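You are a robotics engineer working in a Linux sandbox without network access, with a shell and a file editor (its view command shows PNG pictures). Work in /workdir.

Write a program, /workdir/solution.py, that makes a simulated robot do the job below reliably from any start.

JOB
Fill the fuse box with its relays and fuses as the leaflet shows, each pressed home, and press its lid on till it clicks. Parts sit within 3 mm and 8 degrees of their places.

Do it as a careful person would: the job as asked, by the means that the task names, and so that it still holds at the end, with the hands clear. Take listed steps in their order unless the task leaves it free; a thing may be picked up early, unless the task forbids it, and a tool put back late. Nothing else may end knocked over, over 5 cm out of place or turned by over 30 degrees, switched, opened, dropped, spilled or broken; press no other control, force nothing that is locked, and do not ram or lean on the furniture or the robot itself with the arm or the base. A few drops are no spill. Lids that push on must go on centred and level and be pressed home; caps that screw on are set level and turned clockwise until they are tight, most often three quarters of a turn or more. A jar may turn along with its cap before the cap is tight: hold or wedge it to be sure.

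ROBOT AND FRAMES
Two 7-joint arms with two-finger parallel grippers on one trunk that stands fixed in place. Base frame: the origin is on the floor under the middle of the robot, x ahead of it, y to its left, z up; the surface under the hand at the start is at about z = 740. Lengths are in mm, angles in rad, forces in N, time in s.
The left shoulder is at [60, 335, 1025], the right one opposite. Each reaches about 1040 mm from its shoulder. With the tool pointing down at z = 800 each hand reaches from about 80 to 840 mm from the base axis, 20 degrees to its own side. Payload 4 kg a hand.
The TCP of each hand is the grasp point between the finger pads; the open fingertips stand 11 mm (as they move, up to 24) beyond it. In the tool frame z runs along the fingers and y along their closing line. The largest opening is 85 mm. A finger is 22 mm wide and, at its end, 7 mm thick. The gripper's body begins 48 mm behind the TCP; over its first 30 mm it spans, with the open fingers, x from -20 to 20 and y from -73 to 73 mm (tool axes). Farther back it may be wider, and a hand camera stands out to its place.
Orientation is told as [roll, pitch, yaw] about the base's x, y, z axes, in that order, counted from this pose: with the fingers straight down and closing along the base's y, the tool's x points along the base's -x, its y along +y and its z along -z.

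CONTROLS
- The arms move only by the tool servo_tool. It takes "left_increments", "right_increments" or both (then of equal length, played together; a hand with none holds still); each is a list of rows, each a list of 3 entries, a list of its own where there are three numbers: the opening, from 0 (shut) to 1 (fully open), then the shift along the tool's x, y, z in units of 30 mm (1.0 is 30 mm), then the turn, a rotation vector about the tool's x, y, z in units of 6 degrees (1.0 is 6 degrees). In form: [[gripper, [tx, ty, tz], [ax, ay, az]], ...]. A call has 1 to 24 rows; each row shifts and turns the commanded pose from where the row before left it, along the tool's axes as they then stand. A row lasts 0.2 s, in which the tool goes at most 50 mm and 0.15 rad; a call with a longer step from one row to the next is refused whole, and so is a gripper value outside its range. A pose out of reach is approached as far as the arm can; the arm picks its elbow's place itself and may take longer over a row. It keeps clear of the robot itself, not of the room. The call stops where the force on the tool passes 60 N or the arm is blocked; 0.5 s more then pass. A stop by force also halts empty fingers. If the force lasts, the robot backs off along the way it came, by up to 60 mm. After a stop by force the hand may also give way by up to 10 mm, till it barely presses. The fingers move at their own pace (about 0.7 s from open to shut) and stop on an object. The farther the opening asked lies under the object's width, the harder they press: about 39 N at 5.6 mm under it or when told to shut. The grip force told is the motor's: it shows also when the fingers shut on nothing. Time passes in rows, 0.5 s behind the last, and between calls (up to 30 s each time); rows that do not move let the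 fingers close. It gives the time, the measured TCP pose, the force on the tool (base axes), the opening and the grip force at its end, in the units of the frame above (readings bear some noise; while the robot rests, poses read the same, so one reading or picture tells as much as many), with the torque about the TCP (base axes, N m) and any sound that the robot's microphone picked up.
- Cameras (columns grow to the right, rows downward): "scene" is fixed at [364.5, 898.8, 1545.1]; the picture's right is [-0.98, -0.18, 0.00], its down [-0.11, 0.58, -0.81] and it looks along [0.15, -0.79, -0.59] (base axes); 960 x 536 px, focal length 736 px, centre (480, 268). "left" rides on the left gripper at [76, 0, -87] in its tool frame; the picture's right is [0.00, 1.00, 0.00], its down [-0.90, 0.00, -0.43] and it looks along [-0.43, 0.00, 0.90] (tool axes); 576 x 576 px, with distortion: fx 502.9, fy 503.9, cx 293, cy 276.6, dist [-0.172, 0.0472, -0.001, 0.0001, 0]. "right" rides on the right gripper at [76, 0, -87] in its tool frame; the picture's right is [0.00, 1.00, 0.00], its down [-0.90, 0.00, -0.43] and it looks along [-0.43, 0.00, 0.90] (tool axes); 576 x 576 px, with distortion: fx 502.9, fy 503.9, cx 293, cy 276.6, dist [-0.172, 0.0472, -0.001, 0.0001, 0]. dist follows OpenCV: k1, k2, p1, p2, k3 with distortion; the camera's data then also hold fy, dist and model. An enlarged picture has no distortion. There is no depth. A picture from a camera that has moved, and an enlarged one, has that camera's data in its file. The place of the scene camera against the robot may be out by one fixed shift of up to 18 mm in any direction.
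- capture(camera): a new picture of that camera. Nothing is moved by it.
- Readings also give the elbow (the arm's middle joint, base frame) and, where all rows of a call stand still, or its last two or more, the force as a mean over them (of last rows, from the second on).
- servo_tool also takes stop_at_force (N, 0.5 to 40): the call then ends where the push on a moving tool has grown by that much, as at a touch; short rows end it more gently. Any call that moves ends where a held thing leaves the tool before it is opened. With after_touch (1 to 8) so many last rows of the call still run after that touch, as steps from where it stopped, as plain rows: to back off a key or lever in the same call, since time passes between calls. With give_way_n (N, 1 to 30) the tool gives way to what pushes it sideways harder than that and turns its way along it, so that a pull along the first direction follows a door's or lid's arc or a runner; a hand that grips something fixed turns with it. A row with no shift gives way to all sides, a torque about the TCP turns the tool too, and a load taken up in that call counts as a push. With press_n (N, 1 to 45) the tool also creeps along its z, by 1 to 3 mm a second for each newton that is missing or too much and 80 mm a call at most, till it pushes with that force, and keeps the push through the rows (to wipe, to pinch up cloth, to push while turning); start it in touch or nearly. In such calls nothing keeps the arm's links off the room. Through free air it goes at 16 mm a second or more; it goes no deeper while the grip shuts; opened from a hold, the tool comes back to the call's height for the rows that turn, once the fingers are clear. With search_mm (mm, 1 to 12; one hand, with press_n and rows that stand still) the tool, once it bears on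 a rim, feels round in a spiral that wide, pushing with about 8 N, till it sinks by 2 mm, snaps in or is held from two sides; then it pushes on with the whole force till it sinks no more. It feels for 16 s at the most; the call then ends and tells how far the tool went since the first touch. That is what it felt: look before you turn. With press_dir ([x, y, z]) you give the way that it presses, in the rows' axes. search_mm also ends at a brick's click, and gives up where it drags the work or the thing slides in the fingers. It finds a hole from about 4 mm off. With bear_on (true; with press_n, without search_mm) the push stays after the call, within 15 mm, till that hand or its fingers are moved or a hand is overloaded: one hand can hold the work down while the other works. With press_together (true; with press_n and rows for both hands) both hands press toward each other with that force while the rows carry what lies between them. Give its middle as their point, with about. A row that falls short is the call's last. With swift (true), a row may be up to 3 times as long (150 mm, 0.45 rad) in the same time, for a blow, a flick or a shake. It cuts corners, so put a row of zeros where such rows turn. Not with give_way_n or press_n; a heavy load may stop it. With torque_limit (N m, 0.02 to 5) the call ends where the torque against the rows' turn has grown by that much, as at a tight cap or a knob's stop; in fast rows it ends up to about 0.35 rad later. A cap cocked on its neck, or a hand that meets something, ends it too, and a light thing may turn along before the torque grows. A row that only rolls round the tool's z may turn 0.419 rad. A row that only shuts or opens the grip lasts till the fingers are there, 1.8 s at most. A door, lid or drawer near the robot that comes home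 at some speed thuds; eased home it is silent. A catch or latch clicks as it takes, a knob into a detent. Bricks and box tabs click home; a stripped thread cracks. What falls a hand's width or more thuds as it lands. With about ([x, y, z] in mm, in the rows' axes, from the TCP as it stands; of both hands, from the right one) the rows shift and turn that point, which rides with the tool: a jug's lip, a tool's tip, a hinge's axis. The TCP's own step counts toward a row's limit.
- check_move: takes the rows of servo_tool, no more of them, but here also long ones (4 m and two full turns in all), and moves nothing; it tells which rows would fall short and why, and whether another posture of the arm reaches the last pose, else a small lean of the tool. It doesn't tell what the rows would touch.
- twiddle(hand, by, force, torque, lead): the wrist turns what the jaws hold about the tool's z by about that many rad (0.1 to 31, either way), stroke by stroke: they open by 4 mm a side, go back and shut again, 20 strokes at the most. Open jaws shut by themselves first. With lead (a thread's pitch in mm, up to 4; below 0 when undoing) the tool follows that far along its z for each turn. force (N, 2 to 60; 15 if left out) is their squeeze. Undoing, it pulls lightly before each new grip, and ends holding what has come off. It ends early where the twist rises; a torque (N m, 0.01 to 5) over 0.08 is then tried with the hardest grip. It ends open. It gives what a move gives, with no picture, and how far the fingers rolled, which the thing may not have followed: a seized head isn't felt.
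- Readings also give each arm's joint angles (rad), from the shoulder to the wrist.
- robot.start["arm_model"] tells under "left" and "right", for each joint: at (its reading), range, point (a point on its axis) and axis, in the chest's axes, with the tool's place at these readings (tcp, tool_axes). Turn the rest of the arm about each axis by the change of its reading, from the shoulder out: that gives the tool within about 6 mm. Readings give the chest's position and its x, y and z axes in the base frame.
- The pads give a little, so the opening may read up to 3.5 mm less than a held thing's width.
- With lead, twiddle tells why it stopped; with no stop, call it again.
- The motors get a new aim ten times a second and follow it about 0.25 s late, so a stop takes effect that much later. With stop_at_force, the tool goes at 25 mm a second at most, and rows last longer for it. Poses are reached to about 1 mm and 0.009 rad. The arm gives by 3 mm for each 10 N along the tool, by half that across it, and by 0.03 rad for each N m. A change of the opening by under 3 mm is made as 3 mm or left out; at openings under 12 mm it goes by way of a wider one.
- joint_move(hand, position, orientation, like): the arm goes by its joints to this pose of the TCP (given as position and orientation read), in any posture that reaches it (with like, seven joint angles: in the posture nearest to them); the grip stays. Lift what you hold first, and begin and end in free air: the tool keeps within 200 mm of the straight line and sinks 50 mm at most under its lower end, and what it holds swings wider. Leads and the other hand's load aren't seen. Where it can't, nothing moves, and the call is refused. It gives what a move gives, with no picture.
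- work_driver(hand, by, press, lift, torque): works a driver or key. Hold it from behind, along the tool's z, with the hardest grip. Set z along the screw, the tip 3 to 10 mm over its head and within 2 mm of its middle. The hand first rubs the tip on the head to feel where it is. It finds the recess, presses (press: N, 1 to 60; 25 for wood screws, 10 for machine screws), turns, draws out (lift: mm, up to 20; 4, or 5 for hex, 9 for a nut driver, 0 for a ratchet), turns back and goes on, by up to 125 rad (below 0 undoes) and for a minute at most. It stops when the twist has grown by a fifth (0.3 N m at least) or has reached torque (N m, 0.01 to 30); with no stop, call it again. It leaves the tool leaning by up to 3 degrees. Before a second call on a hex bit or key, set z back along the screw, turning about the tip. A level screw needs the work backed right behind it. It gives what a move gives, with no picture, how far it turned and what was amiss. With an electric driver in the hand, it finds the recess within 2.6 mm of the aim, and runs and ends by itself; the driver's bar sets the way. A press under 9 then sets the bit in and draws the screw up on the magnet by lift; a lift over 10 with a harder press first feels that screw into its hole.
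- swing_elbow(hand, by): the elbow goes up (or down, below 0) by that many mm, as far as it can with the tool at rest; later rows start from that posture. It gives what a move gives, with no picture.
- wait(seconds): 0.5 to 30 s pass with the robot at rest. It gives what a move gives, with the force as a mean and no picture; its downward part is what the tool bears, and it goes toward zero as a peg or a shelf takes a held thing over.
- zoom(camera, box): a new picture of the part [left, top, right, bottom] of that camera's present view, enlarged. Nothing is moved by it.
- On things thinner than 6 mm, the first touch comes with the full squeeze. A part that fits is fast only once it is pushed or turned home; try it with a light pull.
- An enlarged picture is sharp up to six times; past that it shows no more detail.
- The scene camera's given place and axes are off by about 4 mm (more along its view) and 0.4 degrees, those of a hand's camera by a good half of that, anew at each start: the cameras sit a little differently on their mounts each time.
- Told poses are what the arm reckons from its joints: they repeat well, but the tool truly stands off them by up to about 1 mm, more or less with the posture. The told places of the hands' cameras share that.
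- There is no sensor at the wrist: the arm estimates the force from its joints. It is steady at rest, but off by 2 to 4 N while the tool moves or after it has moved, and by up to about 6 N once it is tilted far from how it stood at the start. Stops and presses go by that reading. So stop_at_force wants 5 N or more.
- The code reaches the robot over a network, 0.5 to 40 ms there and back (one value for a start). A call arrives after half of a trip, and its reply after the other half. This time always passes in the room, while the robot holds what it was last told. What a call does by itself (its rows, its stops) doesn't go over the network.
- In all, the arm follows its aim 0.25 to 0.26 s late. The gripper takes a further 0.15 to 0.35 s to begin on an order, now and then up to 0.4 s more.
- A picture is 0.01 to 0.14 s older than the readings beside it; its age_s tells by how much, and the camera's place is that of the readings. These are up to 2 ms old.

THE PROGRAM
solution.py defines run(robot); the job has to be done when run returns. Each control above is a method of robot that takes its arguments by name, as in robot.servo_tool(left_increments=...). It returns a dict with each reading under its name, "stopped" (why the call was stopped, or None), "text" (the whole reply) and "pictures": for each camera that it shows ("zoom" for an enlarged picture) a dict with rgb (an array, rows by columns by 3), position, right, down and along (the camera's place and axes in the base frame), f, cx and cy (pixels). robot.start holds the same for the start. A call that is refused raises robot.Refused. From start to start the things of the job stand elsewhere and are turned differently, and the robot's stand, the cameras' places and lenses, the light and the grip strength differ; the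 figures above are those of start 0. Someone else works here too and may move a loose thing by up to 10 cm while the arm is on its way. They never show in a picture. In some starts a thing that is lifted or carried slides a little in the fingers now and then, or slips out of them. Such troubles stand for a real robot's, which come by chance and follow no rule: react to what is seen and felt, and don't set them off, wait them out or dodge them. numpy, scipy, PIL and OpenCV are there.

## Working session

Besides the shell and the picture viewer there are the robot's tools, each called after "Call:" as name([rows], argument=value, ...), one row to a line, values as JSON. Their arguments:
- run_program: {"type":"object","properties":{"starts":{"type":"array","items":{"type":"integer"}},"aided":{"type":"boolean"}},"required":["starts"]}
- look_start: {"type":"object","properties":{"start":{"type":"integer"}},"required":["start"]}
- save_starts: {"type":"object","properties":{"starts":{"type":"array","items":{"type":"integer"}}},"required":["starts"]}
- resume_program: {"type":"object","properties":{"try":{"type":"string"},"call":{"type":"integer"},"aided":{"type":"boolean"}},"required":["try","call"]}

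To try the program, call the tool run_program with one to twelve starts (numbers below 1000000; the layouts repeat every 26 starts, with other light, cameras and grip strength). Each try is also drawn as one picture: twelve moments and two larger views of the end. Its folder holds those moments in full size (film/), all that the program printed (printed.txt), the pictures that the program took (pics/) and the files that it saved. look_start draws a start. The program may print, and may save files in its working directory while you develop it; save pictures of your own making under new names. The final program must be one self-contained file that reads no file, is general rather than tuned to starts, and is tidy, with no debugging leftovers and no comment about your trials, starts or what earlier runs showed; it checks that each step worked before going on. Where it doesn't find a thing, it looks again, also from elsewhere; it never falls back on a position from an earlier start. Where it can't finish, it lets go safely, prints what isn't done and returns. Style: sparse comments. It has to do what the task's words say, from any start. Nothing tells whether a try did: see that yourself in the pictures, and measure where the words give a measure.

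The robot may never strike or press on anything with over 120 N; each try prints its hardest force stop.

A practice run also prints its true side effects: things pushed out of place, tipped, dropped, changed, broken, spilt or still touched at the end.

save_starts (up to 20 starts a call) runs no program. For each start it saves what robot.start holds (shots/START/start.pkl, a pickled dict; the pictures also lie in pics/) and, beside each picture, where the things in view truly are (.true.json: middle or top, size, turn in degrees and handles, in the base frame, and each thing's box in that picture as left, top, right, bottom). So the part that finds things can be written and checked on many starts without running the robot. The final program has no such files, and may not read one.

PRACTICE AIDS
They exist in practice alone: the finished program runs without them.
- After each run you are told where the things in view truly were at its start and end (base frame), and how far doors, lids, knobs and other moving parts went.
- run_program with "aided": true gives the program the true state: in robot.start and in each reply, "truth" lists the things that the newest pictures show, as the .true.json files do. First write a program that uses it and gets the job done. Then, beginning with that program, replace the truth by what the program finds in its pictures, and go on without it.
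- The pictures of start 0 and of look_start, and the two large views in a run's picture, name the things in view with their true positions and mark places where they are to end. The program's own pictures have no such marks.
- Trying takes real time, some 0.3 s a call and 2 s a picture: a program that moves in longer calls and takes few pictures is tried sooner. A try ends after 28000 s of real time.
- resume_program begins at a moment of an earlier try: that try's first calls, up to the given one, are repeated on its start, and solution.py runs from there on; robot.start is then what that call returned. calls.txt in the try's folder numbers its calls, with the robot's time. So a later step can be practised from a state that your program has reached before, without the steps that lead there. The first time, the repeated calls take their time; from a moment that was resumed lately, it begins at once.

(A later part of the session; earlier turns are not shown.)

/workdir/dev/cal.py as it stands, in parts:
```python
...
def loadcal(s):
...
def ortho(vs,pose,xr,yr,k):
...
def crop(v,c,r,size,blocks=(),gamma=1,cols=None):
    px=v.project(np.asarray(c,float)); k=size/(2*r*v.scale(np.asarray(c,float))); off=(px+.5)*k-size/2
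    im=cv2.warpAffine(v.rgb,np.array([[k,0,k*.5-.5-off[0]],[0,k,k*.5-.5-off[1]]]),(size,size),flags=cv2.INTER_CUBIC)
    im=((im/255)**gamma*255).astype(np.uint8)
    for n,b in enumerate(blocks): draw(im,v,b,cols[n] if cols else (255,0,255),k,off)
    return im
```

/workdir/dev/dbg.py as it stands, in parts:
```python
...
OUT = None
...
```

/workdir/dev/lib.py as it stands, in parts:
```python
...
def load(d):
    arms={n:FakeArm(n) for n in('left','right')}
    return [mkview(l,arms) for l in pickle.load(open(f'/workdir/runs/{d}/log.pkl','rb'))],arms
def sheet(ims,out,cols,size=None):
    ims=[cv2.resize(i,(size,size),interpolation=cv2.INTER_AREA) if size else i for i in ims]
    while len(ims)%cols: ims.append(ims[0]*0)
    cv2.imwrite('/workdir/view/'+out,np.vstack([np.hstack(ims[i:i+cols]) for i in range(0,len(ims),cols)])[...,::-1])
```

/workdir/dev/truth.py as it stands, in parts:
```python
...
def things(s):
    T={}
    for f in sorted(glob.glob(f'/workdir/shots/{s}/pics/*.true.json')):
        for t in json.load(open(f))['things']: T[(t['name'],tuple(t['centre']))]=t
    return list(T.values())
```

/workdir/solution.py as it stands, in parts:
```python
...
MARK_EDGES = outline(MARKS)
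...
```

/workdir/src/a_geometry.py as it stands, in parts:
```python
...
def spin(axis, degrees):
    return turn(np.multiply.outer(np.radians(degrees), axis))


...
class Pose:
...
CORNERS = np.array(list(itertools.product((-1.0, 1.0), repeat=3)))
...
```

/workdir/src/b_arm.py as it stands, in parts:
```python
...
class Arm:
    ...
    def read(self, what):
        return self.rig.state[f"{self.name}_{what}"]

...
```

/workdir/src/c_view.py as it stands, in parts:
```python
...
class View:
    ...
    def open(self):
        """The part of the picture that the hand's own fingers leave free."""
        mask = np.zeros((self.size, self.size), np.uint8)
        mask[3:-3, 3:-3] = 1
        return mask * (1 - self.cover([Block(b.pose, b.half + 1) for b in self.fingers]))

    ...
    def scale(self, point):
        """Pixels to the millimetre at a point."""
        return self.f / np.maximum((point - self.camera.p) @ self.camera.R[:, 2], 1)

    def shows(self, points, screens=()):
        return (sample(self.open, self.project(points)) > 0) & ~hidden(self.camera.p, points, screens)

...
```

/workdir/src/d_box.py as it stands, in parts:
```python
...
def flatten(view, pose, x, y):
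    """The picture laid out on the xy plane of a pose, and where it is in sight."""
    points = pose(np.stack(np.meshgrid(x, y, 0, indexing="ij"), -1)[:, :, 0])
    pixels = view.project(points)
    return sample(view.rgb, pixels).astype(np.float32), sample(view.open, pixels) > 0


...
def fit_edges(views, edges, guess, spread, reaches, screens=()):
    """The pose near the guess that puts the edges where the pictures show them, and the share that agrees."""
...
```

View /workdir/view/a.png

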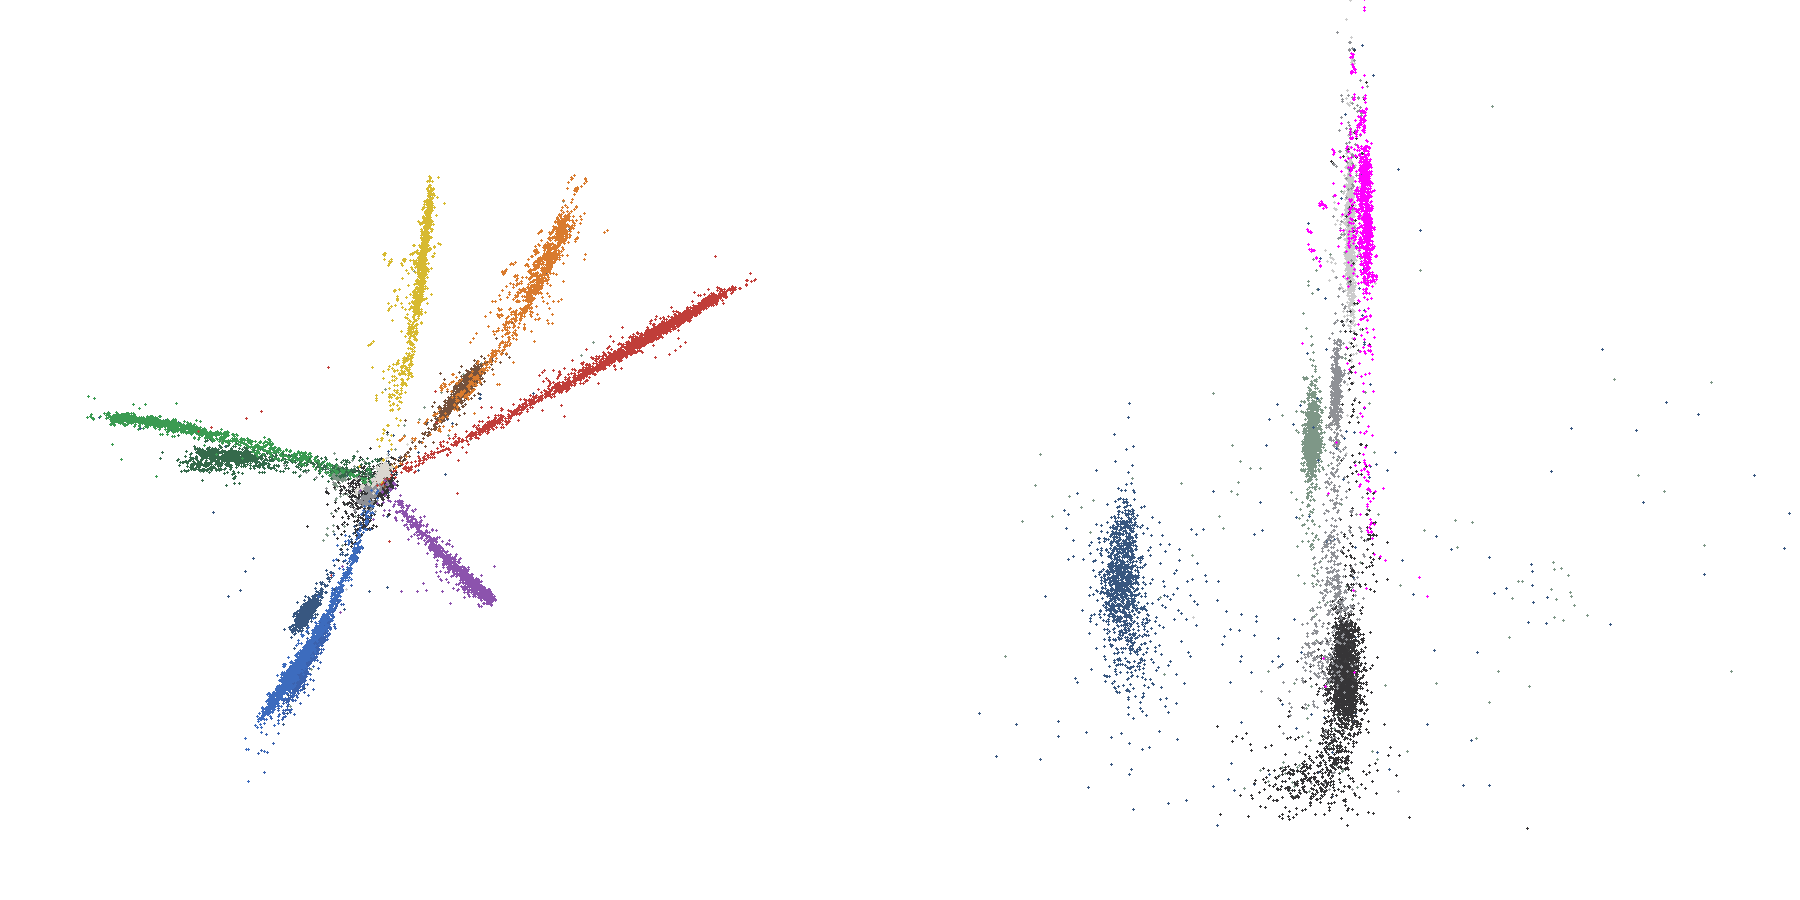

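```bash
cd /workdir && cat > /tmp/a.py <<'E'
exec(open('/workdir/dev/cal.py').read())
import io; OUT=io.StringIO()
ims=[]
for s in (0,3,6,9,12,16,19):
    vs,arms,kit=loadcal(s)
    for v in (vs[i] for i in range(len(vs)) if vs[i].tag=='survey' and vs[i].arm.name=='right' and vs[i].scale(kit.p)>2):
        b,_=fit_edges([v],MARK_EDGES,kit,np.r_[3,3,3,[.02]*3],(1.6,1,.6))
        im,seen=flatten(v,b,np.arange(66,-66,-.1),np.arange(96,-10,-.1)); im[~seen]=np.nan; ims.append(im/np.nanmedian(im)*110)
im=np.clip(np.nanmedian(ims,0),0,255).astype(np.uint8).copy()
g=im.mean(-1); n,l,st,c=cv2.connectedComponentsWithStats((g<65).astype(np.uint8))
for k in range(1,n):
    if st[k,4]>150: print('x %.2f y %.2f dx %.1f dy %.1f'%(66-c[k,1]*.1,96-c[k,0]*.1,st[k,3]*.1,st[k,2]*.1))
sheet([cv2.resize(im,None,fx=.6,fy=.6)],'a.png',1)
E
python /tmp/a.py 2>/dev/null
```

```text
x 51.20 y 65.99 dx 1.9 dy 7.3
x 51.17 y 21.99 dx 2.0 dy 7.3
x 43.20 y 74.39 dx 7.4 dy 1.9
x 43.19 y 57.60 dx 7.3 dy 1.9
x 43.16 y 30.40 dx 7.4 dy 1.9
x 43.16 y 13.60 dx 7.4 dy 2.0
x 35.19 y 66.00 dx 7.3 dy 1.9
x 35.15 y 22.00 dx 7.4 dy 2.0
x 7.35 y 80.10 dx 5.8 dy 1.9
x 7.36 y 71.79 dx 5.8 dy 2.0
x 0.22 y 40.53 dx 9.7 dy 30.1
x 0.20 y 2.99 dx 9.8 dy 25.0
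x 1.40 y 75.90 dx 1.9 dy 7.3
x -6.31 y 75.90 dx 7.3 dy 1.9
x -38.75 y 50.00 dx 19.8 dy 5.8
x -38.75 y 24.96 dx 19.8 dy 5.9
x -38.74 y 0.03 dx 19.8 dy 5.9
x -38.80 y 74.92 dx 19.7 dy 5.9
```

View /workdir/view/a.png

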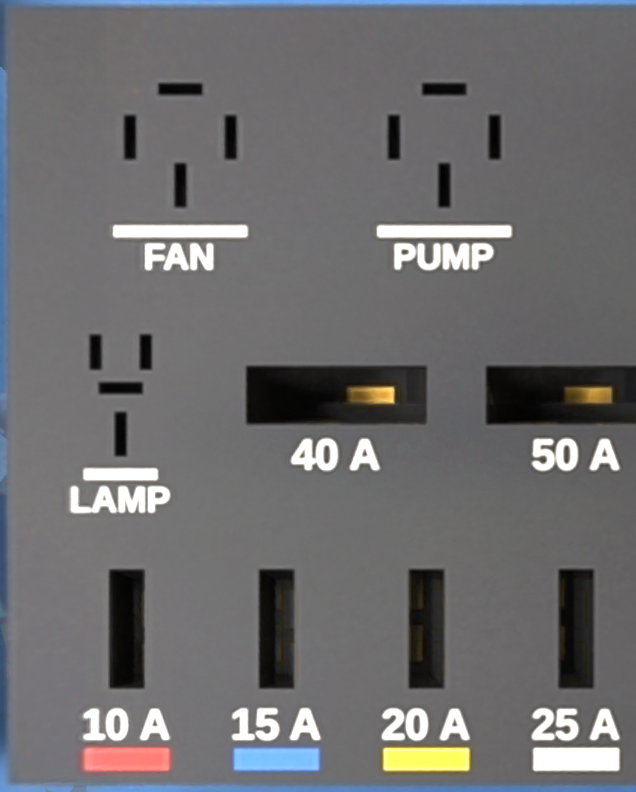

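```bash
cd /workdir && cat > /tmp/a.py <<'E'
exec(open('/workdir/dev/cal.py').read())
from scipy.optimize import least_squares
p=pickle.load(open('/workdir/shots/0/start.pkl','rb'))['pictures']['scene']
R=np.array([p['right'],p['down'],p['along']]).T; c=np.array(p['position'])
obs=np.array([[322,318],[415,203],[338,73],[213,170]])
def pts(t):
    x,y,yaw,lean,w,h=t; P=Pose([x,y,741],spin(Z,yaw)@spin(Y,lean))
    return P([[0,w/2,0],[0,-w/2,0],[0,-w/2,h],[0,w/2,h]])
def r(t):
    v=(pts(t)-c)@R; return (np.array([p['cx'],p['cy']])+p['f']*v[:,:2]/v[:,2:]-obs).ravel()
s=least_squares(r,[780,-100,0,30,400,300]); print(s.x,s.fun,pts(s.x))
ims=[]
for st in (0,3,11,16):
    vs,arms,kit=loadcal(st)
    S=[v for v in vs if v.tag in('first','survey')]
    S2=[v for v in S if v.shows(kit([[170,80,-44]]))[0]]
    ims.append(ortho(S,kit@Pose([0,0,-44]),(100,330),(-300,420),1.3))
sheet(ims,'a.png',2)
for st in range(26):
    for f in sorted(glob.glob(f'/workdir/shots/{st}/pics/*.true.json')):
        for t in json.load(open(f))['things']:
            if st<2 and ('lid' in t['name'] or 'fuse box' in t['name']): print(st,t)
E
python /tmp/a.py
```

```text
[ 774.49 -189.01   -8.21   29.89  404.89  300.19] [-0.3   1.15  0.26 -1.24 -0.35  1.37  0.36 -1.22] [[ 803.41   11.35  741.  ]
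 [ 745.57 -389.38  741.  ]
 [ 893.63 -410.75 1001.26]
 [ 951.48  -10.02 1001.26]]
```

View /workdir/view/a.png

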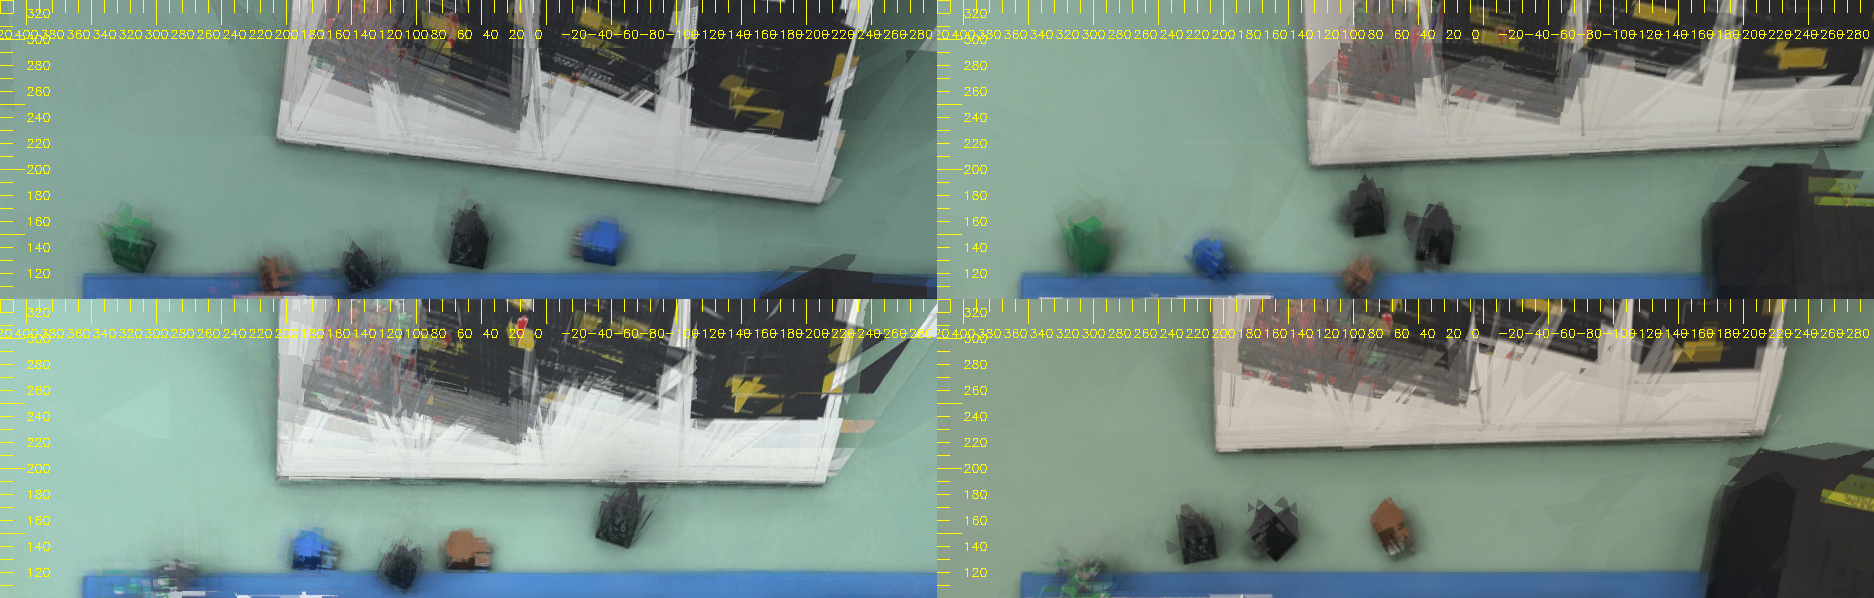

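```bash
cd /workdir && cat > /tmp/a.py <<'E'
exec(open('/workdir/dev/cal.py').read())
names=set()
for st in range(26):
    for t in things(st): names.add(t['name'])
print(names)
for st in range(26):
    print(st,[(t['name'][6:-5],t['tilt'],t['foot_top_z']) for t in things(st) if 'small' in t['name'] and t['foot_top_z'][1]>761])
ims=[]
for st,c in ((3,(125,-270)),(18,(120,-240)),(6,(0,-245))):
    vs,arms,kit=loadcal(st)
    c=kit([*c,0]); S=[v for v in vs if v.tag in('first','survey')]
    S.sort(key=lambda v:-v.shows(c+CORNERS*[60,60,0]).sum()-v.shows(c+CORNERS*[100,100,0]).sum())
    ims+=[crop(v,c,140,480,gamma=.6) for v in S[:4]]
sheet(ims,'a.png',4)
E
python /tmp/a.py; ls runs/015_start0 runs/015_start0/pics | head -40
```

```text
{'large green fuse', 'small yellow fuse', 'blue slim relay', 'green cube relay', 'large orange fuse', 'small white fuse', 'brown slim relay', 'small purple fuse', 'black cube relay', 'small blue fuse', 'small red fuse', 'large red fuse', 'grey cube relay'}
0 []
1 []
2 [('purple', 1, [758.0, 777.0])]
3 []
4 [('red', 3, [748.0, 767.0])]
5 []
6 [('red', 150, [740.0, 766.0])]
7 []
8 [('blue', 28, [746.0, 772.0])]
9 []
10 [('white', 0, [758.0, 777.0])]
11 []
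12 []
13 [('purple', 3, [759.0, 778.0])]
14 []
15 []
16 []
17 []
18 []
19 [('blue', 10, [748.0, 767.0]), ('red', 0, [756.0, 775.0])]
20 []
21 []
22 []
23 []
24 []
25 []
runs/015_start0:
calls.txt
film
film.png
log.pkl
pics
printed.txt
solution.py

runs/015_start0/pics:
000_left.json
000_left.png
000_right.json
000_right.png
000_scene.json
000_scene.png
003_right.json
003_right.png
004_zoom.json
004_zoom.png
007_right.json
007_right.png
008_zoom.json
008_zoom.png
010_right.json
010_right.png
011_zoom.json
011_zoom.png
014_right.json
014_right.png
015_zoom.json
015_zoom.png
016_zoom.json
016_zoom.png
017_zoom.json
017_zoom.png
018_zoom.json
018_zoom.png
```

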